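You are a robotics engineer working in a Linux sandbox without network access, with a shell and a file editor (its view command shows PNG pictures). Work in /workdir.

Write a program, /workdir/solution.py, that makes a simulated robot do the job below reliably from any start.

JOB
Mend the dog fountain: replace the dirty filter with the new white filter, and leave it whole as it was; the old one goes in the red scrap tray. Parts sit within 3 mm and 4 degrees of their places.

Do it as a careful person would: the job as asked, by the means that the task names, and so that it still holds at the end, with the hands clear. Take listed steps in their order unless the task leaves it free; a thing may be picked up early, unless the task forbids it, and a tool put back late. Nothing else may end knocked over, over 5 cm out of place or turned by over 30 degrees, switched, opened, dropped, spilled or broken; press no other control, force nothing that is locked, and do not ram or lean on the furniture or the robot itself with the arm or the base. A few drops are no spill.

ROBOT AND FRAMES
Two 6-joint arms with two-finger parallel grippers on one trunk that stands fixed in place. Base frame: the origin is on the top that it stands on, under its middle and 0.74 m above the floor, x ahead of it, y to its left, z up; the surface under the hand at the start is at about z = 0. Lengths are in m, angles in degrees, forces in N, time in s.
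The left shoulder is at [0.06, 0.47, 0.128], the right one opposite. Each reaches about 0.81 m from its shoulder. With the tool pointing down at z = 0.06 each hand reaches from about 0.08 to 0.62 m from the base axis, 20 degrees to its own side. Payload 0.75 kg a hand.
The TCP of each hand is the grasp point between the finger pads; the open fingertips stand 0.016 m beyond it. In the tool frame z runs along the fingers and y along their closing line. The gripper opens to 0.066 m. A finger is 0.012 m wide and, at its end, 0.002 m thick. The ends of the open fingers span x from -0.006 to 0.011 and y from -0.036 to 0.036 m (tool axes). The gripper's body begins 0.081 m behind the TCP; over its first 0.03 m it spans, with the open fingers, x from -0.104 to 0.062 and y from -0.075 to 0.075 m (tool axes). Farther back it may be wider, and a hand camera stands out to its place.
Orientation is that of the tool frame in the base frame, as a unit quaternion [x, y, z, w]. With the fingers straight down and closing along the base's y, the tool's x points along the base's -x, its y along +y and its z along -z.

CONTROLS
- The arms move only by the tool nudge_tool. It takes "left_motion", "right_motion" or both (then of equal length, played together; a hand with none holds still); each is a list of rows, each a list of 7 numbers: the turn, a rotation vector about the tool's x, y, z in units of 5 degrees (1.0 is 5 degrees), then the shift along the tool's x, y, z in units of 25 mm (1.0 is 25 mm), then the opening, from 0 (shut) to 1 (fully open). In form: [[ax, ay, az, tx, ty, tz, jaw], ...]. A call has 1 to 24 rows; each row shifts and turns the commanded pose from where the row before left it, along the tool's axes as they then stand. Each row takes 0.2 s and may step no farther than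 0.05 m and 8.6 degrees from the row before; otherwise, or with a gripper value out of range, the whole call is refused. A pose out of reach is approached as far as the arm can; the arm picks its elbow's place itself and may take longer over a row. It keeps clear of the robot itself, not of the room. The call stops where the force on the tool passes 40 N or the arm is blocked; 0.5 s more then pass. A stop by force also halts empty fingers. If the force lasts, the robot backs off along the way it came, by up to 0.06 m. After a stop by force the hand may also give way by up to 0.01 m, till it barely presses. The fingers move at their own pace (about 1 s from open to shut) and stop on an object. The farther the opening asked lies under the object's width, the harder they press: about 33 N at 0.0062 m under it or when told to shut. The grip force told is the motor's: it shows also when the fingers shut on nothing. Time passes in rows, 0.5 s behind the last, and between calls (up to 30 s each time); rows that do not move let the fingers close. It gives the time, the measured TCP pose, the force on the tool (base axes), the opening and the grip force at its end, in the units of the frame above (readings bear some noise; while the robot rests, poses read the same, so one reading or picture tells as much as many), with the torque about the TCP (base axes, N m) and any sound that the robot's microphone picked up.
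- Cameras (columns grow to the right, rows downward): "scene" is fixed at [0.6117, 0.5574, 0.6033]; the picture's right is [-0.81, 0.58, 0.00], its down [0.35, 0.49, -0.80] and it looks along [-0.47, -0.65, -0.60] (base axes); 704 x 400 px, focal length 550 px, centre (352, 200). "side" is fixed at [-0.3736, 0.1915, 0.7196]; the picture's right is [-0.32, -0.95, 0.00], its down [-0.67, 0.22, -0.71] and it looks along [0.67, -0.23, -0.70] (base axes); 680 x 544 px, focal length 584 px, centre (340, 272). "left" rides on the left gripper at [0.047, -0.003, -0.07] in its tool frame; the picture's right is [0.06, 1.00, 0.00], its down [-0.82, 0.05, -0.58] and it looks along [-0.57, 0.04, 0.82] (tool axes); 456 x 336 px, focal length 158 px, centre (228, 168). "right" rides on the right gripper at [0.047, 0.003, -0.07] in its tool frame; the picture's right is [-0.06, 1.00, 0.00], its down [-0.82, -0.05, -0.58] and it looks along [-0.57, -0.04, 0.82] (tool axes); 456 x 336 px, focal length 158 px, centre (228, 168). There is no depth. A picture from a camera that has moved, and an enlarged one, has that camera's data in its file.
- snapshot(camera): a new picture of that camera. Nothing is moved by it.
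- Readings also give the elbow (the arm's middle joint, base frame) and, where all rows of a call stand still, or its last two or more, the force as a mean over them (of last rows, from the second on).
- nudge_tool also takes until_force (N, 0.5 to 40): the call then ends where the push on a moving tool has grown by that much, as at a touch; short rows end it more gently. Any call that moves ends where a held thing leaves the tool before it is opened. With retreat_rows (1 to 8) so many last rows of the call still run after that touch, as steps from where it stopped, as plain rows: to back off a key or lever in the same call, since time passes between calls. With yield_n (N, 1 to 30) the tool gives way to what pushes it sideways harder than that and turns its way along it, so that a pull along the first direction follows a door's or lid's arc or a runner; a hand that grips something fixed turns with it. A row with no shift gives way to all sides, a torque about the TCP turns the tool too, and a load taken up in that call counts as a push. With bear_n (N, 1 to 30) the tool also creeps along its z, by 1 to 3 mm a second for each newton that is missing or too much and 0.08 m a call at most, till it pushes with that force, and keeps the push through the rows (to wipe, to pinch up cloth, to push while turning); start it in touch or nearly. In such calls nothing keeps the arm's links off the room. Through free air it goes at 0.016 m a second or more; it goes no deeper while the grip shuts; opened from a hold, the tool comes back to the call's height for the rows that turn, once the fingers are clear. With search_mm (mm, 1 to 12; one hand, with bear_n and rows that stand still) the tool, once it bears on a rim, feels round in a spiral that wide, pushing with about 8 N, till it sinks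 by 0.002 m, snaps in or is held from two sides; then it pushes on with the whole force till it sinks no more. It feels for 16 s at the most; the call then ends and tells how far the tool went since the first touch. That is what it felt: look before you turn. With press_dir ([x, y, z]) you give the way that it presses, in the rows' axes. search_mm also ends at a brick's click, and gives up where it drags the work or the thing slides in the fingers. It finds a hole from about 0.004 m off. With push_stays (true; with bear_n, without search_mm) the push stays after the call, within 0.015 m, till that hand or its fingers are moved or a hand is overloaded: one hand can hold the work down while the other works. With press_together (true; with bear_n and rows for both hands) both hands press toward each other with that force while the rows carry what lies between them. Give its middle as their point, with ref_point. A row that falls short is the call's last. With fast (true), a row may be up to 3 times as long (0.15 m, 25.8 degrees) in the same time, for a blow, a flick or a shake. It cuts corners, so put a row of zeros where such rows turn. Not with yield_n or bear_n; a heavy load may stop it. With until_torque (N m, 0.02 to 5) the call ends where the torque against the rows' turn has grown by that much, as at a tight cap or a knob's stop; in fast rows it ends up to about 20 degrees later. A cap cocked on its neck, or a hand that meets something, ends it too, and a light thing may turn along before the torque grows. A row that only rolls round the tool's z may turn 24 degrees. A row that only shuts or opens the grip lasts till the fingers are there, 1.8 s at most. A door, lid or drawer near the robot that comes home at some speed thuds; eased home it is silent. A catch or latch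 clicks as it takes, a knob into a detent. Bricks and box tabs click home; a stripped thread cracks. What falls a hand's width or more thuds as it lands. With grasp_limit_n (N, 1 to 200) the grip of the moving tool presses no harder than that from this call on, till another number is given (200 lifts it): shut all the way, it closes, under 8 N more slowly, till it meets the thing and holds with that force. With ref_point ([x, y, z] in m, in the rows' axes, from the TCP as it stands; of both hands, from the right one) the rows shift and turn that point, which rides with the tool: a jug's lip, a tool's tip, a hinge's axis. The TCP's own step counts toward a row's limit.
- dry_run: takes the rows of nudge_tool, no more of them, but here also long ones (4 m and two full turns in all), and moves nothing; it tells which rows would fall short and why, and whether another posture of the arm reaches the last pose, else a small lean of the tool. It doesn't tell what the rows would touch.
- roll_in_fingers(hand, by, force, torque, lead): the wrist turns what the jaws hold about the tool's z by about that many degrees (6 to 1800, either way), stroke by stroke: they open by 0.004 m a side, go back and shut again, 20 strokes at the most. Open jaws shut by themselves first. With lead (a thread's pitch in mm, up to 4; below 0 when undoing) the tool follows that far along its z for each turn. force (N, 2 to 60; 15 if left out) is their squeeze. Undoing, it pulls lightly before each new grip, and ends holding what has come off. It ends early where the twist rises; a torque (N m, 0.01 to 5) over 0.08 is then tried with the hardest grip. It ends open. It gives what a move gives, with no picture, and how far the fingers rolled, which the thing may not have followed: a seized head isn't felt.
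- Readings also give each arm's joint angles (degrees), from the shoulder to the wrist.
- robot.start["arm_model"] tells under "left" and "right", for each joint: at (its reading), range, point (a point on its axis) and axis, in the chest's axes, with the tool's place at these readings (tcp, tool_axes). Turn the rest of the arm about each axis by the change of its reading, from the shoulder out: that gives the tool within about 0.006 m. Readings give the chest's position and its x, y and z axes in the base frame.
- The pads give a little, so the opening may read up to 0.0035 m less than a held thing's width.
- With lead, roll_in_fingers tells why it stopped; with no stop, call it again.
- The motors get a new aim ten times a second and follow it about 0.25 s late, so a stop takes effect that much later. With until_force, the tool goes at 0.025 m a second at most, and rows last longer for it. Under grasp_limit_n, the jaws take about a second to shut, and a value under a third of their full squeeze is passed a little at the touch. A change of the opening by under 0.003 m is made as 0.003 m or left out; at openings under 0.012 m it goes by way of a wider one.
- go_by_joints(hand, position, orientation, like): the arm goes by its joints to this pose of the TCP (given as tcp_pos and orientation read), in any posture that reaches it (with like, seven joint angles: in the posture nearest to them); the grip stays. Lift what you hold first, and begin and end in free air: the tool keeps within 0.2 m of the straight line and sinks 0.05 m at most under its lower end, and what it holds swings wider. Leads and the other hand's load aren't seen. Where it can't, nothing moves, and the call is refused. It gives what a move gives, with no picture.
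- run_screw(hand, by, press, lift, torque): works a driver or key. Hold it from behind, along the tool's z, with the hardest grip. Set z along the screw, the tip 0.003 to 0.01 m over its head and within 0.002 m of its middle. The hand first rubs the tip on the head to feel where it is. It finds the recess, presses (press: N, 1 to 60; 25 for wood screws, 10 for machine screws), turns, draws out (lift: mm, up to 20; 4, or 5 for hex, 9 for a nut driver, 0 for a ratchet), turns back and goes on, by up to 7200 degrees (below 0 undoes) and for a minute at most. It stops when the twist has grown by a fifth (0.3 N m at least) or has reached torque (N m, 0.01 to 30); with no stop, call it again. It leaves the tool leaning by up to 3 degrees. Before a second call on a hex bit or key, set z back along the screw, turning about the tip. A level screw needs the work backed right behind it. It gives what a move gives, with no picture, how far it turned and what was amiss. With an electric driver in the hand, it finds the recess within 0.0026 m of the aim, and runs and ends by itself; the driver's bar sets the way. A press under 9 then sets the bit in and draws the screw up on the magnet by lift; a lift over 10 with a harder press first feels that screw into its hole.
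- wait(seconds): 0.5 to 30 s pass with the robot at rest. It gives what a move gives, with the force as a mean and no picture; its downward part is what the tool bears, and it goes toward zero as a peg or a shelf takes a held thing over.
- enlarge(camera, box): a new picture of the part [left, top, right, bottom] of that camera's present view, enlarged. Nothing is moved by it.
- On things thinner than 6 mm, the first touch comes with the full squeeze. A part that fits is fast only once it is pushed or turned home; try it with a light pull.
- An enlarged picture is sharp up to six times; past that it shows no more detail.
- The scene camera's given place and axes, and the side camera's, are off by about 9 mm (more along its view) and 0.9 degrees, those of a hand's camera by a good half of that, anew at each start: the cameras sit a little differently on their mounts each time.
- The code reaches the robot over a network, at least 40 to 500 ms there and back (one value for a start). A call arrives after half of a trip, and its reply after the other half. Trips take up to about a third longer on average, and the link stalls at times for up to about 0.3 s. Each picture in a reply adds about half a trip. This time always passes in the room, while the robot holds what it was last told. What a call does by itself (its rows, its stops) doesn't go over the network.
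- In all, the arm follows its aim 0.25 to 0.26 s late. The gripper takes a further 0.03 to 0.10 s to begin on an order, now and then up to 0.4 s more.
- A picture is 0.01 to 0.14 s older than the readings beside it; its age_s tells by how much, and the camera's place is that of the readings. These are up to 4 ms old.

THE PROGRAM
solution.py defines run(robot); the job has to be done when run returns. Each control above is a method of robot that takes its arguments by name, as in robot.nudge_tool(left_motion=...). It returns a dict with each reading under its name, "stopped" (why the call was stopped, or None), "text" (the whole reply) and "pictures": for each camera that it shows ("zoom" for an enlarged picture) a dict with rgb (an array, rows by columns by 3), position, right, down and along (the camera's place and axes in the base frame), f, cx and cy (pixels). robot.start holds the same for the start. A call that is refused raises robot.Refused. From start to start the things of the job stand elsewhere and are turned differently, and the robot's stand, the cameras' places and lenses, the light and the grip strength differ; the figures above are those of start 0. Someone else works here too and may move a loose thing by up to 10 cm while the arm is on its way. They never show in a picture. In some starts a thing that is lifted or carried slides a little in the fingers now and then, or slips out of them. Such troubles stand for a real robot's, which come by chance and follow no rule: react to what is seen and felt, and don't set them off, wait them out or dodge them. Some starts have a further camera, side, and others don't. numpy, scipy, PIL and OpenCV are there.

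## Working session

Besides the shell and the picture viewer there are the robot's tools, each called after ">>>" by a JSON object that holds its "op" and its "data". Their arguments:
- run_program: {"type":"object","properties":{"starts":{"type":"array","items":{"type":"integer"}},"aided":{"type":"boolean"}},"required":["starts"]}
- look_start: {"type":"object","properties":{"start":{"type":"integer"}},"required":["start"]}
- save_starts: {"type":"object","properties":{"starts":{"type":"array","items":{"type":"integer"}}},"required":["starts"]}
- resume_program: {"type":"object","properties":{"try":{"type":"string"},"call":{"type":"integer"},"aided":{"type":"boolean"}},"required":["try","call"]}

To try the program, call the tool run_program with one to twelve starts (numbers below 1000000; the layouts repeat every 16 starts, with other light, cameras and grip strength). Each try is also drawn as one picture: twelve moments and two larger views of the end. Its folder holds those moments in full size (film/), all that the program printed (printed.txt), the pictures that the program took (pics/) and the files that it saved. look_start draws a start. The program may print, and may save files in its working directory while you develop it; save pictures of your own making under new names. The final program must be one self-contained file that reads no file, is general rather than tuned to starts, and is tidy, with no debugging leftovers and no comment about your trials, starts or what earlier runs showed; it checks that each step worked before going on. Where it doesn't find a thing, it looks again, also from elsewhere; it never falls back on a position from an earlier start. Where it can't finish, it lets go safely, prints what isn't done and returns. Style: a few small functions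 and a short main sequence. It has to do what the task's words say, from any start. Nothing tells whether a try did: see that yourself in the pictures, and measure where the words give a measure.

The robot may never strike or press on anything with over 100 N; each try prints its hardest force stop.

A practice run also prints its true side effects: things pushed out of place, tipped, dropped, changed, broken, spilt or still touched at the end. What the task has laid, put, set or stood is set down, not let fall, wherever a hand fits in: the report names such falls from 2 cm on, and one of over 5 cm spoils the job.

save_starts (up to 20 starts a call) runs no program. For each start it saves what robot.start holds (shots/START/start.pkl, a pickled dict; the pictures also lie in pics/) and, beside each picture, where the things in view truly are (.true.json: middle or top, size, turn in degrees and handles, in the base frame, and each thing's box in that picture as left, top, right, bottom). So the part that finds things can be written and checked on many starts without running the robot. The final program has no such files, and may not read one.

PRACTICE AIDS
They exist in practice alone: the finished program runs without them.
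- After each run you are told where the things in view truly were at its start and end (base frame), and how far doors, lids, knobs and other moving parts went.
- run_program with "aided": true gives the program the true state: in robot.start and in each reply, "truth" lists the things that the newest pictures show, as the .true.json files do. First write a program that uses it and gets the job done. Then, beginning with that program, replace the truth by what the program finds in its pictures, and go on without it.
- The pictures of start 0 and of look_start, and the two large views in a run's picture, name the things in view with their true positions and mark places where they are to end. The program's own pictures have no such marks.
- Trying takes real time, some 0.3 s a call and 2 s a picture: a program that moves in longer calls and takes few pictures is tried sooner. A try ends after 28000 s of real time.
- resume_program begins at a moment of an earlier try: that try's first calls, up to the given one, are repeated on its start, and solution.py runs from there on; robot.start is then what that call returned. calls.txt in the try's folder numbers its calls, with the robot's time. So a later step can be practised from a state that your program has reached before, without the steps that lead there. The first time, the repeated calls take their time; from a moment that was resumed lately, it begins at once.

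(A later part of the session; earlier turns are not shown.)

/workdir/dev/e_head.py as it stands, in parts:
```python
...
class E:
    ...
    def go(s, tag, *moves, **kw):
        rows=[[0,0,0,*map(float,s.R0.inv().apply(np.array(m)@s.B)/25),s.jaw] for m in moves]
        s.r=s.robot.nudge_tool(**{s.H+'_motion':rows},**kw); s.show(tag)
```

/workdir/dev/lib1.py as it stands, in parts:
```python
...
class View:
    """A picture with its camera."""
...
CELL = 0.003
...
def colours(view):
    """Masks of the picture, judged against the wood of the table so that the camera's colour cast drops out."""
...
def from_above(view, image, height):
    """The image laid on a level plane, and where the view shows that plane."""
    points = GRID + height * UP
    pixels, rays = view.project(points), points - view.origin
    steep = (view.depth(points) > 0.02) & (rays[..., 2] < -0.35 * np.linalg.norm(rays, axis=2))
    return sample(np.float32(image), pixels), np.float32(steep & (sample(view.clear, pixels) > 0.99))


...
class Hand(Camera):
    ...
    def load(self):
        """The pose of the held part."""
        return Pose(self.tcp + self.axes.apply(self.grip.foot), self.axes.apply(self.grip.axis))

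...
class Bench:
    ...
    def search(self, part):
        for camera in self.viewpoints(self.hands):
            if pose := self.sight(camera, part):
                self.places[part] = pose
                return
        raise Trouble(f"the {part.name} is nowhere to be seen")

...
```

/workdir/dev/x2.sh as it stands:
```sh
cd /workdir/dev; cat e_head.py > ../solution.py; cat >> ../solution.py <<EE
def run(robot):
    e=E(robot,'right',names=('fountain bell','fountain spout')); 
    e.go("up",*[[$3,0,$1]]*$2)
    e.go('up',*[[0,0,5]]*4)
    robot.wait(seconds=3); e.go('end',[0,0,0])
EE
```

>>> {"op": "resume_program", "data": {"try": "025_start26", "call": 26, "aided": true}}

```text
start 26: the program ran to its end; ended at 31 s after 7 calls; force stops 0; side effects: fountain bell is still touched; picture: runs/038_start26/film.png
truly, at the start (base frame, m): dog fountain bowl middle [0.184, -0.079, 0.039], turned 77.0 degrees; white filter middle [0.222, 0.131, 0.015], turned -171.0 degrees; fountain drinking dish middle [0.184, -0.079, 0.075], turned 77.0 degrees; fountain bell middle [0.184, -0.079, 0.13], turned 77.0 degrees; scrap tray top [0.014, 0.206, 0.004], turned 85.0 degrees; filter board middle [0.155, 0.19, 0.004], turned 90.0 degrees; red scrap tray middle [0.014, 0.206, 0.013], turned 85.0 degrees
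truly, at the end (base frame, m): dog fountain bowl middle [0.184, -0.079, 0.039], turned 77.0 degrees; white filter middle [0.222, 0.131, 0.015], turned -171.0 degrees; fountain drinking dish middle [0.184, -0.079, 0.075], turned 77.0 degrees; fountain spout middle [0.184, -0.079, 0.095], turned 78.0 degrees; fountain bell middle [0.184, -0.079, 0.152], turned 78.0 degrees; scrap tray top [0.014, 0.206, 0.004], turned 85.0 degrees; filter board middle [0.155, 0.19, 0.004], turned 90.0 degrees; dog fountain leaflet middle [-0.164, -0.036, 0.133], turned 89.0 degrees; red scrap tray middle [0.014, 0.206, 0.013], turned 85.0 degrees
up [-0.6 -0.2  3.5] [0.1 0.5 0.1] F [-2.  -0.7 -3.5]  ['heard: pop'] [([184.0, -79.0, 134.0], 0)]
up [-1.2 -0.2 20.1] [0.1 1.7 0.1] F [-1.4 -0.2 -2.6]  [] [([184.0, -80.0, 151.0], 1)]
end [-0.6 -0.1 21.3] [0.  1.4 0.1] F [-1.3 -1.4 -2.9]  [] [([184.0, -79.0, 152.0], 1)]
```

```bash
cd /workdir/dev; bash x2.sh 1 15 -0.15
```

```text
(no output)
```

>>> {"op": "resume_program", "data": {"try": "025_start26", "call": 26, "aided": true}}

```text
start 26: the program ran to its end; ended at 34 s after 7 calls; force stops 0; side effects: fountain bell is still touched; picture: runs/039_start26/film.png
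truly, at the start (base frame, m): dog fountain bowl middle [0.184, -0.079, 0.039], turned 77.0 degrees; white filter middle [0.222, 0.131, 0.015], turned -171.0 degrees; fountain drinking dish middle [0.184, -0.079, 0.075], turned 77.0 degrees; fountain bell middle [0.184, -0.079, 0.13], turned 77.0 degrees; scrap tray top [0.014, 0.206, 0.004], turned 85.0 degrees; filter board middle [0.155, 0.19, 0.004], turned 90.0 degrees; red scrap tray middle [0.014, 0.206, 0.013], turned 85.0 degrees
truly, at the end (base frame, m): dog fountain bowl middle [0.184, -0.079, 0.039], turned 78.0 degrees; white filter middle [0.222, 0.131, 0.015], turned -171.0 degrees; fountain drinking dish middle [0.184, -0.079, 0.075], turned 78.0 degrees; fountain spout middle [0.184, -0.079, 0.095], turned 78.0 degrees; fountain bell middle [0.183, -0.082, 0.154], turned 83.0 degrees; scrap tray top [0.014, 0.206, 0.004], turned 85.0 degrees; filter board middle [0.155, 0.19, 0.004], turned 90.0 degrees; dog fountain leaflet middle [-0.164, -0.036, 0.133], turned 89.0 degrees; red scrap tray middle [0.014, 0.206, 0.013], turned 85.0 degrees
up [-5.1 -0.1  2.1] [ 0.1  1.1 -0. ] F [ 4.3 -0.9 -1.5]  ['heard: pop, pop'] [([182.0, -83.0, 133.0], 1)]
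up [-6.7 -0.1 21.3] [ 0.  2. -0.] F [ 0.4 -0.4 -3.2]  ['heard: snap'] [([183.0, -83.0, 152.0], 1)]
end [-6.1 -0.2 23. ] [ 0.   1.8 -0. ] F [-0.3 -0.9 -3.2]  [] [([183.0, -82.0, 154.0], 1)]
```

```bash
cd /workdir; ls runs/025_start27/pics | head -30; cat runs/025_start27/pics/$(ls runs/025_start27/pics | grep json | head -1); grep -h -A3 "> free_spot  .* bell" runs/02[1-5]*/log.txt | grep -c . ; for d in runs/02[1-5]_*; do echo $d $(grep -m1 '< survey' $d/log.txt | cut -d'(' -f2 | cut -c1-22) $(grep -m1 '> free_spot' $d/log.txt | awk '{print $5}') $(grep -m2 '< free_spot' $d/log.txt | cut -d'<' -f2 | cut -c11-); done
```

```text
000_left.json
000_left.png
000_right.json
000_right.png
000_scene.json
000_scene.png
000_side.json
000_side.png
003_scene.json
003_scene.png
004_zoom.json
004_zoom.png
005_scene.json
005_scene.png
006_scene.json
006_scene.png
007_zoom.json
007_zoom.png
009_zoom.json
009_zoom.png
010_zoom.json
010_zoom.png
011_zoom.json
011_zoom.png
013_scene.json
013_scene.png
014_side.json
014_side.png
016_right.json
016_right.png
{"position": [0.3501, 0.4663, 0.3647], "right": [-0.0609, 0.9981, 0.0026], "down": [0.829, 0.0491, 0.5572], "along": [0.5561, 0.0361, -0.8304], "f": 158.2, "cx": 228.0, "cy": 168.0, "age_s": 0.031}209
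runs/021_start0 [ 200.9 -104.9 60.9] right [ 327. -308. 0.] [ 393. -161. 0.]
runs/021_start14 [192.3 11.4 60.3] ax left [405. 121. 0.] [399. 280. 0.]
runs/021_start7 [173. -44.8 60.5] ax right [ 396. -131. 0.] [ 249. -230. 0.]
runs/021_start9 [ 204.5 -127. 59.6] right [ 357. -311. 0.] [ 15. -191. 0.]
runs/022_start14
runs/023_start12 [192.9 -59.2 59. ] ax right [ 42. -245. 0.] [ 201. -257. 0.]
runs/023_start14 [192.8 10.9 59.7] ax left [408. 115. 0.] [399. 274. 0.]
runs/023_start15 [228.2 -63.2 59.5] ax right [ 57. -230. 0.] [ -78. -140. 0.]
runs/023_start16 [ 201.3 -103.5 61. ] right [ 387. -254. 0.] [ 228. -302. 0.]
runs/023_start6 [188.6 -44.7 59.3] ax right [ 279. -266. 0.] [ 369. -131. 0.]
runs/023_start8 [ 216. -159.5 58.4] right [ -15. -221. 0.] [ 282. -461. 0.]
runs/024_start17 [184.1 -72.7 59.6] ax right [ 405. -164. 0.] [ 201. -272. 0.]
runs/024_start18 [ 269.1 -117.8 60.7] right [ 48. -209. 0.] [ 183. -287. 0.]
runs/024_start19 [225.5 -64.6 60. ] ax right [ 327. -281. 0.] [ 84. -206. 0.]
runs/024_start20 [ 176.8 -161. 61.8] right [ -60. -194. 0.] [ 282. -476. 0.]
runs/024_start21 [187.5 -89.3 61.6] ax right [ 387. -221. 0.] [ 234. -284. 0.]
runs/024_start8 [ 215.5 -160. 58.9] right [ -9. -242. 0.] [ 282. -461. 0.]
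runs/025_start22 [189.3 -45. 59.1] ax right [ 351. -221. 0.] [ 189. -245. 0.]
runs/025_start23 [168.2 -39.2 68.9] ax right [ 279. -251. 0.] [ 108. -230. 0.]
runs/025_start25 [ 204.6 -127.4 59.5] right [ 342. -323. 0.] [ 402. -161. 0.]
runs/025_start26 [186. -80.4 62.5] ax right [ 411. -161. 0.] [ 261. -266. 0.]
runs/025_start27 [ 136.4 -111.7 64.6] right [ -93. -179. 0.] [-159. -32. 0.]
runs/025_start28 [191.8 -59. 58.5] ax right [ -15. -179. 0.] [ 147. -254. 0.]
runs/025_start29 [211.5 10.8 59.6] ax left [417. 133. 0.] [336. 271. 0.]
runs/025_start30 [191.2 10.9 59.2] ax left [405. 118. 0.] [384. 277. 0.]
runs/025_start31 [227.4 -62.8 59.6] ax right [ 36. -206. 0.] [ 183. -257. 0.]
runs/025_start32 [ 202. -103.8 60.5] right [ 372. -272. 0.] [ 402. -110. 0.]grep: runs/022_start14/log.txt: No such file or directory
grep: runs/022_start14/log.txt: No such file or directory
grep: runs/022_start14/log.txt: No such file or directory
```

```bash
cd /workdir/dev; cat > fs.py <<'E'
import sys, json, glob
from lib1 import *
from PIL import Image
def view(run, name):
    d=json.load(open(f'/workdir/runs/{run}/pics/{name}.json')); d['rgb']=np.array(Image.open(f'/workdir/runs/{run}/pics/{name}.png').convert('RGB')); return View(d), d['rgb']
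run=sys.argv[1]; names=sys.argv[2:]
ims=[];bare=[]
for n in names:
    v,rgb=view(run,n)
    laid,seen=from_above(v,rgb,0); ims.append(np.uint8(laid*seen[...,None]))
    bare.append(np.prod(from_above(v,colours(v)['wood'],0),axis=0)>0.5)
b=np.any(bare,axis=0)
room=ndimage.distance_transform_edt(ndimage.binary_closing(b,iterations=2))*CELL
ims.append(np.uint8(np.dstack([b*100,room.clip(0,.1)*2550,(room>.042)*255])))
ims=[i[::-1,::-1] for i in ims]
while len(ims)%3: ims.append(ims[0]*0)
Image.fromarray(np.vstack([np.hstack(ims[k:k+3]) for k in range(0,len(ims),3)])).save('/tmp/a.png')
E
ls ../runs/025_start27/pics | sed -n 30,36p; python3 fs.py 025_start27 013_scene 014_side 016_right 018_right
```

```text
016_right.png
019_right.json
019_right.png
021_zoom.json
021_zoom.png
025_zoom.json
025_zoom.pngTraceback (most recent call last):
  File "/workdir/dev/fs.py", line 9, in <module>
    v,rgb=view(run,n)
          ~~~~^^^^^^^
  File "/workdir/dev/fs.py", line 5, in view
    d=json.load(open(f'/workdir/runs/{run}/pics/{name}.json')); d['rgb']=np.array(Image.open(f'/workdir/runs/{run}/pics/{name}.png').convert('RGB')); return View(d), d['rgb']
                ~~~~^^^^^^^^^^^^^^^^^^^^^^^^^^^^^^^^^^^^^^^^^
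FileNotFoundError: [Errno 2] No such file or directory: '/workdir/runs/025_start27/pics/018_right.json'
```

View /tmp/a.png

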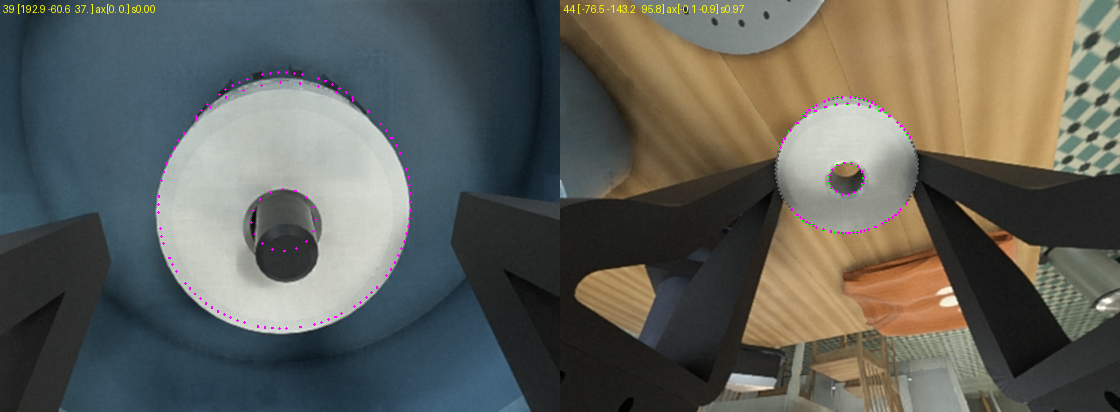

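```bash
cd /workdir/dev; ls ../runs/025_start27/pics | sed -n 20,32p | tr '\n' ' '; python3 fs.py 025_start27 013_scene 014_side $(ls ../runs/025_start27/pics | grep 'right.png' | sed -n 2,3p | sed 's/.png//')
```

```text
009_zoom.png 010_zoom.json 010_zoom.png 011_zoom.json 011_zoom.png 013_scene.json 013_scene.png 014_side.json 014_side.png 016_right.json 016_right.png 019_right.json 019_right.png 
```

View /tmp/a.png

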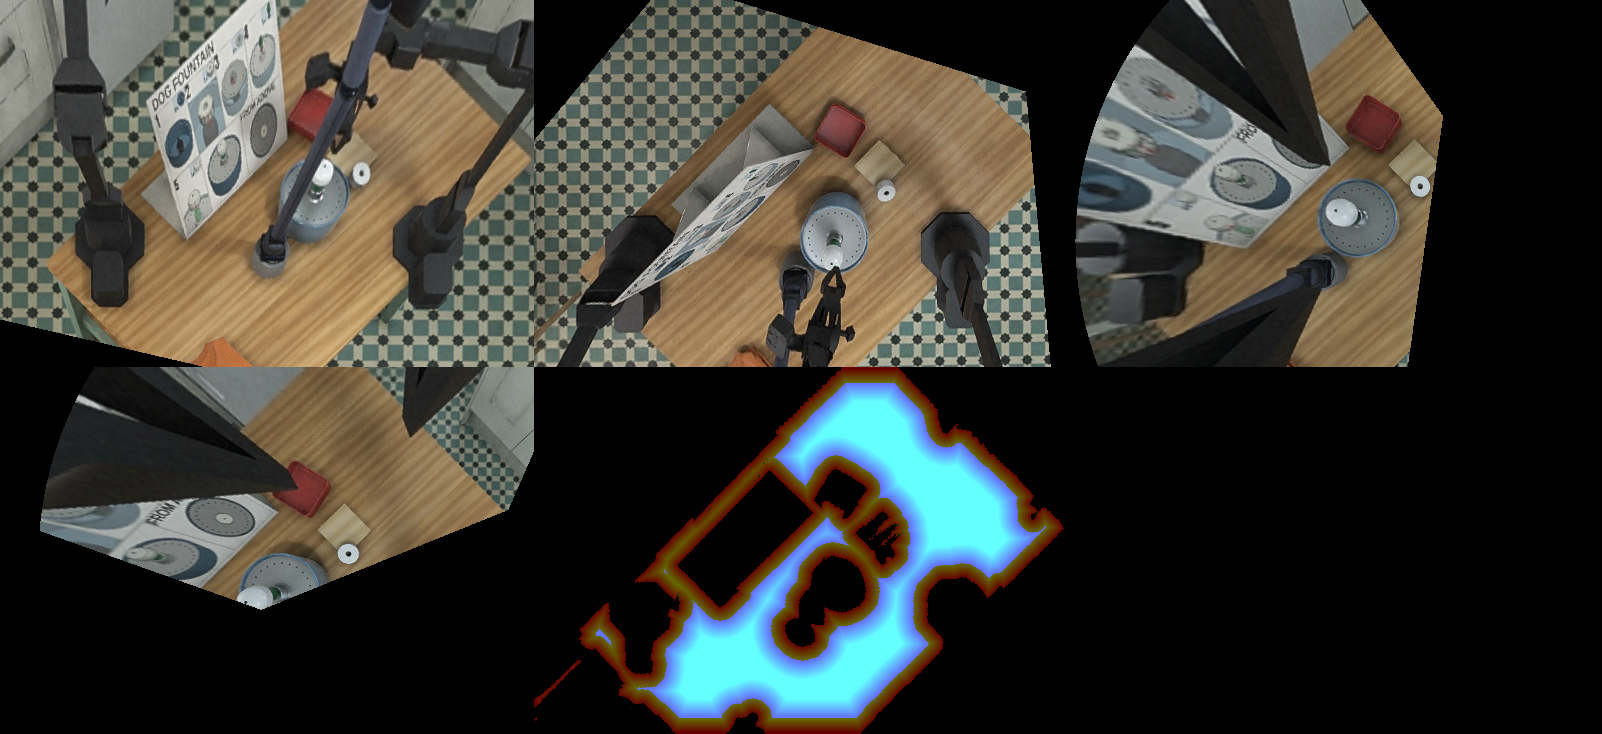

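```bash
cd /workdir; grep -A1 'TROUBLE' runs/0[12]*/log.txt | grep -v '^--' | grep -A1 -E 'slipped|moved|no longer|not get hold' | grep -v '^--' | cut -c6-210 | sed 's/.log.txt//' | head -70
```

```text
014_start1:[114 137s] TROUBLE the white filter is no longer where it was
014_start1-[114 137s] bowl=[175, -66, 39]/0 white=[179, 208, 18]/0 dish=[405, -149, 13]/0 spout=[406, -148, 34]/0 bell=[66, -234, 13]/0 tray=[10, 187, 13]/0 dirty=[12, 186, 14]/0
014_start1:[124 151s] TROUBLE the white filter is no longer where it was
014_start1-[124 151s] bowl=[175, -66, 39]/0 white=[179, 208, 18]/0 dish=[405, -149, 13]/0 spout=[406, -148, 34]/0 bell=[66, -234, 13]/0 tray=[10, 187, 13]/0 dirty=[12, 186, 14]/0
014_start1:[133 163s] TROUBLE the white filter is no longer where it was
014_start1-[133 163s] bowl=[175, -66, 39]/0 white=[179, 208, 18]/0 dish=[405, -149, 13]/0 spout=[406, -148, 34]/0 bell=[66, -234, 13]/0 tray=[10, 187, 13]/0 dirty=[12, 186, 14]/0
014_start1:[144 177s] TROUBLE the white filter is no longer where it was
014_start1-[144 177s] bowl=[175, -66, 39]/0 white=[179, 208, 18]/0 dish=[405, -149, 13]/0 spout=[406, -148, 34]/0 bell=[66, -234, 13]/0 tray=[10, 187, 13]/0 dirty=[12, 186, 14]/0
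014_start2:[165 244s] TROUBLE the white filter slipped out of the fingers
014_start2-[165 244s] bowl=[273, -113, 39]/0 white=[438, -439, 10]/0 dish=[49, -201, 13]/0 spout=[48, -201, 34]/0 bell=[512, -377, 13]/0 tray=[479, -222, 13]/0 dirty=[481, -221, 14]/0
014_start2:[176 263s] TROUBLE the white filter is no longer where it was
014_start2-[176 263s] bowl=[273, -113, 39]/0 white=[381, -468, 10]/0 dish=[49, -201, 13]/0 spout=[48, -201, 34]/0 bell=[512, -377, 13]/0 tray=[479, -222, 13]/0 dirty=[481, -221, 14]/0
018_start10:[153 240s] TROUBLE the dish slipped out of the fingers
018_start10-[153 240s] bowl=[184, -79, 39]/0 white=[183, -78, 50]/0 dish=[408, -171, 13]/0 spout=[408, -170, 34]/0 bell=[215, -278, 13]/0 tray=[14, 206, 13]/0 dirty=[19, 201, 14]/0
018_start12:[197 260s] TROUBLE the white filter slipped out of the fingers
018_start12-[197 260s] bowl=[187, -57, 39]/0 white=[-84, -225, 10]/0 dish=[36, -247, 13]/0 spout=[36, -246, 34]/0 bell=[198, -252, 13]/0 tray=[455, -195, 13]/0 dirty=[458, -193, 14]/0
018_start13:[54 61s] TROUBLE the dish slipped out of the fingers
018_start13-[54 61s] bowl=[207, 5, 39]/0 white=[147, 232, 18]/0 dish=[336, 89, 53]/29 spout=[343, 93, 91]/6 bell=[327, 274, 13]/0 tray=[19, 202, 13]/0
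018_start6:[245 318s] TROUBLE the bell is no longer where it was
018_start6-[245 318s] bowl=[188, -39, 39]/0 white=[188, -38, 50]/0 dish=[189, -39, 75]/0 spout=[188, -39, 95]/0 bell=[208, 20, 79]/180 tray=[13, 189, 13]/0 dirty=[21, 181, 14]/0
018_start6:[255 326s] TROUBLE the bell is no longer where it was
018_start6-[255 326s] bowl=[188, -39, 39]/0 white=[188, -38, 50]/0 dish=[189, -39, 75]/0 spout=[188, -39, 95]/0 bell=[208, 20, 79]/180 tray=[13, 189, 13]/0 dirty=[21, 181, 14]/0
018_start6:[265 334s] TROUBLE the bell is no longer where it was
018_start6-[265 334s] bowl=[188, -39, 39]/0 white=[188, -38, 50]/0 dish=[189, -39, 75]/0 spout=[188, -39, 95]/0 bell=[208, 20, 79]/180 tray=[13, 189, 13]/0 dirty=[21, 181, 14]/0
018_start6:[275 342s] TROUBLE the bell is no longer where it was
018_start6-[275 342s] bowl=[188, -39, 39]/0 white=[188, -38, 50]/0 dish=[189, -39, 75]/0 spout=[188, -39, 95]/0 bell=[208, 20, 79]/180 tray=[13, 189, 13]/0 dirty=[21, 181, 14]/0
018_start6:[285 351s] TROUBLE the bell is no longer where it was
018_start6-[285 351s] bowl=[188, -39, 39]/0 white=[188, -38, 50]/0 dish=[189, -39, 75]/0 spout=[188, -39, 95]/0 bell=[208, 20, 79]/180 tray=[13, 189, 13]/0 dirty=[21, 181, 14]/0
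021_start14:[104 137s] TROUBLE the white filter is no longer where it was
021_start14-[104 137s] bowl=[195, 17, 39]/0 white=[281, 299, 10]/0 dish=[408, 125, 13]/0 spout=[409, 125, 34]/0 bell=[403, 284, 13]/0 tray=[6, 147, 13]/0 dirty=[6, 149, 14]/0
023_start12:[99 114s] TROUBLE the white filter is no longer where it was
023_start12-[99 114s] bowl=[187, -57, 39]/0 white=[375, -318, 18]/0 dish=[33, -243, 13]/0 spout=[33, -242, 34]/0 bell=[199, -253, 13]/0 tray=[455, -195, 13]/0 dirty=[460, -189, 14]/0
023_start12:[288 306s] TROUBLE the fingers did not get hold of the dish
023_start12-[288 306s] bowl=[187, -57, 39]/0 white=[186, -56, 50]/0 dish=[187, -56, 75]/0 spout=[187, -57, 96]/0 bell=[199, -253, 13]/0 tray=[455, -195, 13]/0 dirty=[460, -189, 14]/0
023_start12:[362 383s] TROUBLE the fingers did not get hold of the dish
023_start12-[362 383s] bowl=[187, -57, 39]/0 white=[186, -56, 50]/0 dish=[187, -57, 75]/0 spout=[187, -57, 96]/0 bell=[199, -253, 13]/0 tray=[455, -195, 13]/0 dirty=[460, -189, 14]/0
023_start15:[163 200s] TROUBLE the dish slipped out of the fingers
023_start15-[163 200s] bowl=[229, -68, 39]/0 white=[229, -67, 50]/0 dish=[54, -238, 13]/0 spout=[54, -237, 34]/0 bell=[-72, -147, 13]/0 tray=[481, -224, 13]/0 dirty=[481, -219, 14]/0
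023_start15:[219 262s] TROUBLE the fingers did not get hold of the dish
023_start15-[219 262s] bowl=[229, -68, 39]/0 white=[229, -67, 50]/0 dish=[230, -69, 75]/0 spout=[230, -68, 96]/2 bell=[-72, -147, 13]/0 tray=[481, -224, 13]/0 dirty=[481, -219, 14]/0
023_start15:[292 349s] TROUBLE the fingers did not get hold of the dish
023_start15-[292 349s] bowl=[229, -68, 39]/0 white=[229, -67, 50]/0 dish=[229, -69, 75]/0 spout=[230, -69, 96]/1 bell=[-72, -147, 13]/0 tray=[481, -224, 13]/0 dirty=[481, -219, 14]/0
023_start6:[216 222s] TROUBLE the fingers did not get hold of the dish
023_start6-[216 222s] bowl=[189, -42, 39]/0 white=[189, -43, 50]/0 dish=[188, -42, 75]/0 spout=[189, -42, 96]/0 bell=[370, -127, 13]/0 tray=[13, 189, 13]/0 dirty=[21, 180, 14]/0
023_start8:[35 39s] TROUBLE the bell slipped out of the fingers
023_start8-[35 39s] bowl=[210, -153, 39]/0 white=[362, -274, 18]/0 dish=[210, -153, 75]/0 spout=[278, -458, 35]/9 bell=[273, -460, 70]/9 tray=[481, -212, 13]/0
023_start8:[139 167s] TROUBLE the white filter has moved
023_start8-[139 167s] bowl=[210, -153, 39]/0 white=[283, -463, 10]/0 dish=[-30, -213, 13]/0 spout=[244, -481, 18]/73 bell=[242, -514, 29]/73 tray=[481, -212, 13]/0 dirty=[490, -203, 14]/0
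023_start8:[235 275s] TROUBLE the fingers did not get hold of the dish
023_start8-[235 275s] bowl=[210, -153, 39]/0 white=[210, -153, 50]/0 dish=[211, -153, 75]/0 spout=[241, -481, 18]/73 bell=[242, -515, 29]/73 tray=[481, -212, 13]/0 dirty=[490, -203, 14]/0
023_start8:[305 358s] TROUBLE the fingers did not get hold of the dish
023_start8-[305 358s] bowl=[210, -153, 39]/0 white=[210, -153, 50]/0 dish=[210, -153, 75]/0 spout=[241, -481, 18]/73 bell=[242, -515, 29]/73 tray=[481, -212, 13]/0 dirty=[490, -203, 14]/0
023_start8:[378 442s] TROUBLE the fingers did not get hold of the dish
023_start8-[378 442s] bowl=[210, -153, 39]/0 white=[210, -153, 50]/0 dish=[210, -153, 75]/0 spout=[241, -481, 18]/73 bell=[242, -515, 29]/73 tray=[481, -212, 13]/0 dirty=[490, -203, 14]/0
023_start8:[451 527s] TROUBLE the fingers did not get hold of the dish
023_start8-[451 527s] bowl=[210, -153, 39]/0 white=[210, -153, 50]/0 dish=[210, -153, 75]/0 spout=[241, -481, 18]/73 bell=[242, -515, 29]/73 tray=[481, -212, 13]/0 dirty=[490, -203, 14]/0
023_start8:[524 613s] TROUBLE the fingers did not get hold of the dish
023_start8-[524 613s] bowl=[210, -153, 39]/0 white=[210, -153, 50]/0 dish=[209, -153, 75]/0 spout=[241, -481, 18]/73 bell=[242, -515, 29]/73 tray=[481, -212, 13]/0 dirty=[490, -203, 14]/0
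023_start8:[564 666s] TROUBLE the dish slipped out of the fingers
023_start8-[564 666s] bowl=[210, -153, 39]/0 white=[210, -153, 50]/0 dish=[194, -156, 90]/4 spout=[241, -481, 18]/73 bell=[242, -515, 29]/73 tray=[481, -212, 13]/0 dirty=[490, -203, 14]/0
023_start8:[638 752s] TROUBLE the fingers did not get hold of the dish
023_start8-[638 752s] bowl=[210, -153, 39]/0 white=[210, -153, 50]/0 dish=[209, -152, 75]/0 spout=[241, -481, 18]/73 bell=[242, -515, 29]/73 tray=[481, -212, 13]/0 dirty=[490, -203, 14]/0
023_start8:[709 834s] TROUBLE the fingers did not get hold of the dish
023_start8-[709 834s] bowl=[210, -153, 39]/0 white=[210, -153, 50]/0 dish=[209, -152, 75]/0 spout=[241, -481, 18]/73 bell=[242, -515, 29]/73 tray=[481, -212, 13]/0 dirty=[490, -203, 14]/0
024_start20:[204 232s] TROUBLE the bell is no longer where it was
024_start20-[204 232s] bowl=[182, -163, 39]/0 white=[181, -163, 50]/0 dish=[182, -163, 75]/0 bell=[212, -506, 13]/0 tray=[461, -194, 13]/0 spout=[182, -163, 95]/0 dirty=[465, -187, 14]/0
025_start26:[52 56s] TROUBLE the dish slipped out of the fingers
025_start26-[52 56s] bowl=[184, -81, 39]/0 white=[222, 131, 15]/13 dish=[184, -82, 75]/0 bell=[266, -264, 13]/0 tray=[14, 206, 13]/0 spout=[184, -81, 94]/0
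025_start32:[52 69s] TROUBLE the dish slipped out of the fingers
025_start32-[52 69s] bowl=[197, -101, 39]/0 white=[139, 256, 16]/14 dish=[197, -101, 75]/0 spout=[197, -100, 98]/1 bell=[401, -109, 13]/0 tray=[11, 194, 13]/0
```

```bash
cd /workdir; cat > /tmp/pops2.py <<'E'
import glob,re,numpy as np
rows=[]
for f in sorted(glob.glob('runs/02[0-5]_start*/log.txt')):
    L=open(f).read().splitlines()
    i=next((k for k,l in enumerate(L) if re.search(r'> pick_up +\w+ bell',l)),None)
    if i is None: continue
    j=next((k for k in range(i,len(L)) if '< pick_up' in L[k] or 'TROUBLE' in L[k]),len(L)-1)
    sh=np.array([60,470 if 'left' in L[i] else -470,0])
    M=[]
    for l in L[i:j+1]:
        m=re.search(r'\. . \d+ \[(.*?)\] -> \[(.*?)\] \[(.*?)\] ([\d.]+)',l)
        if m: M.append([np.array(m.group(1).split(),float),np.array(m.group(2).split(),float),np.array(m.group(3).split(','),float)])
    g=next(k for k,m in enumerate(M) if not m[0].any())
    rad=(M[g][1]-sh)*[1,1,0]; R=np.linalg.norm(rad); rad/=R
    rows.append((M[g-1][2][2],f.split('/')[1],'reach %d'%R,'last cmd',M[g-1][0].round(1),'Frad before/after closing %.1f %.1f'%(M[g-1][2]@rad,M[g][2]@rad),'drift1 %.1f up %.1f F %.1f'%((M[g+1][1]-M[g][1])@rad,(M[g+1][1]-M[g][1])[2],M[g+1][2]@rad)))
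for r in sorted(rows,key=lambda r:r[0]): print(*r)
E
python3 /tmp/pops2.py
```

```text
-3.0 023_start16 reach 396 last cmd [-2.1  0.5 -2. ] Frad before/after closing 0.1 2.4 drift1 0.1 up 10.0 F 0.4
-3.0 025_start22 reach 449 last cmd [-1.2 -0.2 -3.2] Frad before/after closing 1.0 2.0 drift1 -0.6 up 8.7 F 0.6
-3.0 025_start30 reach 481 last cmd [-2.9 -0.8 -3.2] Frad before/after closing 1.6 -2.0 drift1 -0.3 up 8.8 F 0.4
-2.6 025_start29 reach 485 last cmd [-1.   2.  -0.5] Frad before/after closing 0.0 1.2 drift1 -0.9 up 8.8 F -0.5
-2.5 025_start32 reach 398 last cmd [-2.4  0.1 -3.5] Frad before/after closing 0.9 0.9 drift1 -0.2 up 9.1 F 0.3
-2.4 024_start17 reach 419 last cmd [-2.   1.  -3.1] Frad before/after closing 0.3 3.3 drift1 -1.0 up 9.5 F 0.6
-2.4 025_start23 reach 447 last cmd [-1.1 -0.5 -5.6] Frad before/after closing 4.1 4.6 drift1 -1.7 up 9.9 F -0.5
-2.2 025_start28 reach 435 last cmd [-2.7 -1.7 -7.4] Frad before/after closing 3.0 -0.9 drift1 -0.2 up 9.0 F 0.0
-2.1 025_start31 reach 444 last cmd [-0.1 -0.5 -3. ] Frad before/after closing 2.1 3.5 drift1 -0.7 up 7.2 F 0.8
-1.6 025_start27 reach 370 last cmd [-1.  -1.1 -2. ] Frad before/after closing -1.0 1.1 drift1 -0.4 up 9.3 F 1.3
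-1.3 023_start15 reach 445 last cmd [-2.4 -0.3 -4.7] Frad before/after closing 2.0 2.5 drift1 -0.8 up 9.6 F 0.0
-1.2 021_start9 reach 376 last cmd [ 0.1 -0.7 -3.5] Frad before/after closing 4.1 4.9 drift1 -2.7 up 9.9 F 0.2
-1.1 023_start8 reach 349 last cmd [-0.6 -0.2 -2.4] Frad before/after closing 2.7 1.4 drift1 -1.9 up 8.3 F 0.7
-0.8 021_start0 reach 395 last cmd [ 0.3  0.  -3.1] Frad before/after closing 4.2 5.3 drift1 -1.8 up 9.3 F 0.2
-0.8 021_start7 reach 445 last cmd [ 0.1 -0.4 -2.1] Frad before/after closing 5.6 8.6 drift1 -0.7 up 5.5 F 5.9
-0.8 023_start14 reach 480 last cmd [-0.8  2.2 -1.3] Frad before/after closing 5.9 1.5 drift1 -1.1 up 8.6 F -0.0
-0.4 024_start19 reach 442 last cmd [-0.5  1.  -3.7] Frad before/after closing 6.9 2.9 drift1 -0.7 up 6.7 F 3.3
-0.3 023_start12 reach 435 last cmd [-1.2 -0.6 -2.9] Frad before/after closing 5.3 5.3 drift1 -1.0 up 8.0 F 1.4
-0.3 025_start25 reach 376 last cmd [-0.8 -0.5 -3.7] Frad before/after closing 3.3 3.5 drift1 -0.5 up 7.3 F 5.2
0.0 023_start6 reach 448 last cmd [-0.8  0.3 -2. ] Frad before/after closing 4.9 1.5 drift1 -0.3 up 8.6 F 0.6
0.4 024_start18 reach 415 last cmd [ 3.3  0.1 -2.5] Frad before/after closing 6.8 6.7 drift1 -2.1 up 9.1 F 0.9
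0.5 021_start14 reach 480 last cmd [ 4.  -0.4  5.3] Frad before/after closing 8.2 7.5 drift1 -0.5 up 6.8 F 1.8
1.1 024_start20 reach 333 last cmd [ 0.2 -1.4 -2.5] Frad before/after closing 5.3 4.9 drift1 -0.6 up 6.5 F 3.6
1.4 024_start21 reach 407 last cmd [-0.6  0.7  4. ] Frad before/after closing 1.2 0.8 drift1 -0.6 up 3.0 F 1.9
1.6 024_start8 reach 351 last cmd [0.1 0.5 1.4] Frad before/after closing 2.5 4.7 drift1 -0.5 up 4.5 F 3.6
2.3 025_start26 reach 414 last cmd [ 1.  -0.5  5.2] Frad before/after closing 1.5 2.3 drift1 -3.4 up 1.2 F 1.5
```

```bash
cd /workdir/dev; cat e_head.py > ../solution.py; cat >> ../solution.py <<'E'
def run(robot):
    e=E(robot,'right',names=('fountain bell','fountain spout')); 
    e.go('up',*[[0,0,4]]*5, yield_n=1)
    print(e.r['t']-robot.start['t'])
    e.go('up',*[[0,0,5]]*4)
    robot.wait(seconds=3); e.go('end',[0,0,0])
E
```

```text
(no output)
```

>>> {"op": "resume_program", "data": {"try": "025_start26", "call": 26, "aided": true}}

```text
start 26: the program ran to its end; ended at 32 s after 7 calls; force stops 0; side effects: fountain bell is still touched; picture: runs/040_start26/film.png
truly, at the start (base frame, m): dog fountain bowl middle [0.184, -0.079, 0.039], turned 77.0 degrees; white filter middle [0.222, 0.131, 0.015], turned -171.0 degrees; fountain drinking dish middle [0.184, -0.079, 0.075], turned 77.0 degrees; fountain bell middle [0.184, -0.079, 0.13], turned 77.0 degrees; scrap tray top [0.014, 0.206, 0.004], turned 85.0 degrees; filter board middle [0.155, 0.19, 0.004], turned 90.0 degrees; red scrap tray middle [0.014, 0.206, 0.013], turned 85.0 degrees
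truly, at the end (base frame, m): dog fountain bowl middle [0.184, -0.079, 0.039], turned 77.0 degrees; white filter middle [0.222, 0.131, 0.015], turned -171.0 degrees; fountain drinking dish middle [0.184, -0.079, 0.075], turned 77.0 degrees; fountain spout middle [0.184, -0.079, 0.095], turned 78.0 degrees; fountain bell middle [0.183, -0.082, 0.158], turned 78.0 degrees; scrap tray top [0.014, 0.206, 0.004], turned 85.0 degrees; filter board middle [0.155, 0.19, 0.004], turned 90.0 degrees; dog fountain leaflet middle [-0.164, -0.036, 0.133], turned 89.0 degrees; red scrap tray middle [0.014, 0.206, 0.013], turned 85.0 degrees
up [-1.3 -0.4  8.5] [-0.1  0.9  0.1] F [ 1.4 -0.8 -1.8]  ['heard: pop'] [([184.0, -80.0, 139.0], 1)]
1.5
up [-4.5 -0.3 26.3] [-0.1  1.8 -0. ] F [-0.4 -0.5 -2.8]  [] [([183.0, -83.0, 157.0], 2)]
end [-4.  -0.  27.9] [-0.1  1.6 -0. ] F [-0.3 -0.9 -3.2]  [] [([183.0, -82.0, 158.0], 2)]
```

```bash
cd /workdir/dev; cat e_head.py > ../solution.py; cat >> ../solution.py <<'E'
def run(robot):
    e=E(robot,'right',names=('fountain bell','fountain spout')); 
    e.go('close+up',[0,0,0],*[[0,0,4]]*6, yield_n=1)
    print(e.r['t']-robot.start['t'], e.r['right_grip_width'])
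    e.go('up',*[[0,0,5]]*3)
    robot.wait(seconds=3); e.go('end',[0,0,0])
E
```

```text
(no output)
```

>>> {"op": "resume_program", "data": {"try": "025_start26", "call": 24, "aided": true}}

```text
start 26: the program ran to its end; ended at 31 s after 7 calls; force stops 0; side effects: fountain bell is still touched; picture: runs/041_start26/film.png
truly, at the start (base frame, m): dog fountain bowl middle [0.184, -0.079, 0.039], turned 77.0 degrees; white filter middle [0.222, 0.131, 0.015], turned -171.0 degrees; fountain drinking dish middle [0.184, -0.079, 0.075], turned 77.0 degrees; fountain bell middle [0.184, -0.079, 0.13], turned 77.0 degrees; scrap tray top [0.014, 0.206, 0.004], turned 85.0 degrees; filter board middle [0.155, 0.19, 0.004], turned 90.0 degrees; red scrap tray middle [0.014, 0.206, 0.013], turned 85.0 degrees
truly, at the end (base frame, m): dog fountain bowl middle [0.184, -0.079, 0.039], turned 77.0 degrees; white filter middle [0.222, 0.131, 0.015], turned -171.0 degrees; fountain drinking dish middle [0.184, -0.079, 0.075], turned 77.0 degrees; fountain spout middle [0.184, -0.079, 0.095], turned 78.0 degrees; fountain bell middle [0.183, -0.081, 0.157], turned 78.0 degrees; scrap tray top [0.014, 0.206, 0.004], turned 85.0 degrees; filter board middle [0.155, 0.19, 0.004], turned 90.0 degrees; dog fountain leaflet middle [-0.164, -0.036, 0.133], turned 89.0 degrees; red scrap tray middle [0.014, 0.206, 0.013], turned 85.0 degrees
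close+up [-3.3 -0.4 10.2] [0.  1.4 0.3] F [-0.1 -0.8 -2.8]  ['heard: pop'] [([183.0, -82.0, 141.0], 1)]
2.1999999999999993 0.0522
up [-2.5 -0.3 24.8] [-0.   1.7  0.2] F [ 0.  -0.7 -3.1]  [] [([183.0, -81.0, 156.0], 2)]
end [-2.1  0.1 26.5] [-0.1  1.5  0.2] F [-0.3 -0.9 -3.1]  [] [([183.0, -81.0, 157.0], 1)]
```

>>> {"op": "resume_program", "data": {"try": "023_start8", "call": 26, "aided": true}}

```text
start 8: the program ran to its end; ended at 35 s after 7 calls; force stops 0; side effects: fountain bell is still touched; picture: runs/042_start8/film.png
truly, at the start (base frame, m): dog fountain bowl middle [0.21, -0.153, 0.039], turned -74.0 degrees; white filter middle [0.362, -0.274, 0.018], turned -80.0 degrees; fountain drinking dish middle [0.21, -0.153, 0.075], turned -74.0 degrees; fountain spout middle [0.21, -0.153, 0.095], turned -74.0 degrees; fountain bell middle [0.21, -0.153, 0.13], turned -74.0 degrees; scrap tray top [0.481, -0.212, 0.004], turned -45.0 degrees; filter board middle [0.366, -0.307, 0.004], turned -42.0 degrees; red scrap tray middle [0.481, -0.212, 0.013], turned -45.0 degrees
truly, at the end (base frame, m): dog fountain bowl middle [0.21, -0.153, 0.039], turned -74.0 degrees; white filter middle [0.362, -0.274, 0.018], turned -80.0 degrees; fountain drinking dish middle [0.21, -0.153, 0.075], turned -74.0 degrees; fountain spout middle [0.21, -0.153, 0.095], turned -74.0 degrees; fountain bell middle [0.209, -0.154, 0.167], turned -74.0 degrees; scrap tray top [0.481, -0.212, 0.004], turned -45.0 degrees; filter board middle [0.366, -0.307, 0.004], turned -42.0 degrees; red scrap tray middle [0.481, -0.212, 0.013], turned -45.0 degrees; dog fountain leaflet middle [0.48, 0.035, 0.133], turned -45.0 degrees
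close+up [-2.6  1.3 20.5] [ 0.1  0.7 -0.5] F [-0.   1.  -3.8]  ['heard: pop'] [([208.0, -156.0, 151.0], 1), ([210.0, -153.0, 95.0], 0)]
2.3000000000000007 0.052
up [-1.6  1.4 35.2] [-0.   0.7 -0.5] F [ 0.2  0.7 -3.5]  [] [([208.0, -155.0, 166.0], 1), ([210.0, -153.0, 95.0], 0)]
end [-1.   1.5 36.6] [ 0.1  0.4 -0.5] F [ 0.8  0.7 -1.7]  [] [([209.0, -154.0, 167.0], 1), ([210.0, -153.0, 95.0], 0)]
```

```bash
cd /workdir/dev; cat > x3.sh <<'E'
cd /workdir/dev; cat e_head.py > ../solution.py; cat >> ../solution.py <<EE
def run(robot):
    e=E(robot,'right',names=('fountain bell','fountain spout')); 
    $1
    e.go('up',*[[0,0,5]]*4)
    robot.wait(seconds=2); e.go('end',[0,0,0])
EE
E
bash x3.sh "e.go('y',[0,0,0],[0,0,2],*[[-0.4,0,2]]*8, yield_n=1)"
```

```text
(no output)
```

>>> {"op": "resume_program", "data": {"try": "025_start26", "call": 24, "aided": true}}

```text
start 26: the program ran to its end; ended at 30 s after 7 calls; force stops 0; side effects: fountain bell is still touched; picture: runs/043_start26/film.png
truly, at the start (base frame, m): dog fountain bowl middle [0.184, -0.079, 0.039], turned 77.0 degrees; white filter middle [0.222, 0.131, 0.015], turned -171.0 degrees; fountain drinking dish middle [0.184, -0.079, 0.075], turned 77.0 degrees; fountain bell middle [0.184, -0.079, 0.13], turned 77.0 degrees; scrap tray top [0.014, 0.206, 0.004], turned 85.0 degrees; filter board middle [0.155, 0.19, 0.004], turned 90.0 degrees; red scrap tray middle [0.014, 0.206, 0.013], turned 85.0 degrees
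truly, at the end (base frame, m): dog fountain bowl middle [0.184, -0.079, 0.039], turned 78.0 degrees; white filter middle [0.222, 0.131, 0.015], turned -171.0 degrees; fountain drinking dish middle [0.184, -0.079, 0.075], turned 78.0 degrees; fountain spout middle [0.184, -0.079, 0.095], turned 78.0 degrees; fountain bell middle [0.182, -0.084, 0.156], turned 78.0 degrees; scrap tray top [0.014, 0.206, 0.004], turned 85.0 degrees; filter board middle [0.155, 0.19, 0.004], turned 90.0 degrees; dog fountain leaflet middle [-0.164, -0.036, 0.133], turned 89.0 degrees; red scrap tray middle [0.014, 0.206, 0.013], turned 85.0 degrees
y [-1.3 -0.3  3.9] [-0.1  0.5  0.3] F [ 6.6 -0.5 -6.9]  ['heard: pop'] [([184.0, -80.0, 135.0], 0)]
up [-6.7 -0.  23.3] [-0.   1.7  0.3] F [ 0.5 -0.8 -3.2]  [] [([182.0, -85.0, 154.0], 2)]
end [-6.3  0.2 24.6] [-0.1  1.5  0.3] F [-0.5 -1.2 -3.3]  [] [([182.0, -84.0, 156.0], 1)]
```

```bash
cd /workdir/dev; bash x3.sh "e.go('n',[0,0,0],[0,0,2],*[[-0.4,0,2]]*8)"
```

```text
(no output)
```

>>> {"op": "resume_program", "data": {"try": "025_start26", "call": 24, "aided": true}}

```text
start 26: the program ran to its end; ended at 30 s after 7 calls; force stops 0; side effects: fountain bell is still touched; picture: runs/044_start26/film.png
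truly, at the start (base frame, m): dog fountain bowl middle [0.184, -0.079, 0.039], turned 77.0 degrees; white filter middle [0.222, 0.131, 0.015], turned -171.0 degrees; fountain drinking dish middle [0.184, -0.079, 0.075], turned 77.0 degrees; fountain bell middle [0.184, -0.079, 0.13], turned 77.0 degrees; scrap tray top [0.014, 0.206, 0.004], turned 85.0 degrees; filter board middle [0.155, 0.19, 0.004], turned 90.0 degrees; red scrap tray middle [0.014, 0.206, 0.013], turned 85.0 degrees
truly, at the end (base frame, m): dog fountain bowl middle [0.183, -0.08, 0.039], turned 78.0 degrees; white filter middle [0.222, 0.131, 0.015], turned -171.0 degrees; fountain drinking dish middle [0.183, -0.08, 0.075], turned 78.0 degrees; fountain spout middle [0.184, -0.079, 0.095], turned 78.0 degrees; fountain bell middle [0.182, -0.085, 0.155], turned 84.0 degrees; scrap tray top [0.014, 0.206, 0.004], turned 85.0 degrees; filter board middle [0.155, 0.19, 0.004], turned 90.0 degrees; dog fountain leaflet middle [-0.164, -0.036, 0.133], turned 89.0 degrees; red scrap tray middle [0.014, 0.206, 0.013], turned 85.0 degrees
n [-6.   0.2  3.9] [0.1 1.2 0.3] F [ 4.3 -0.5 -2.8]  ['heard: pop, pop'] [([182.0, -84.0, 135.0], 1)]
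up [-9.6  0.1 22.7] [0.  1.8 0.3] F [ 0.5 -0.5 -3.2]  ['heard: snap'] [([182.0, -85.0, 154.0], 1)]
end [-9.1  0.2 24.1] [0.  1.6 0.3] F [-0.1  0.3 -3.7]  [] [([182.0, -85.0, 155.0], 1)]
```

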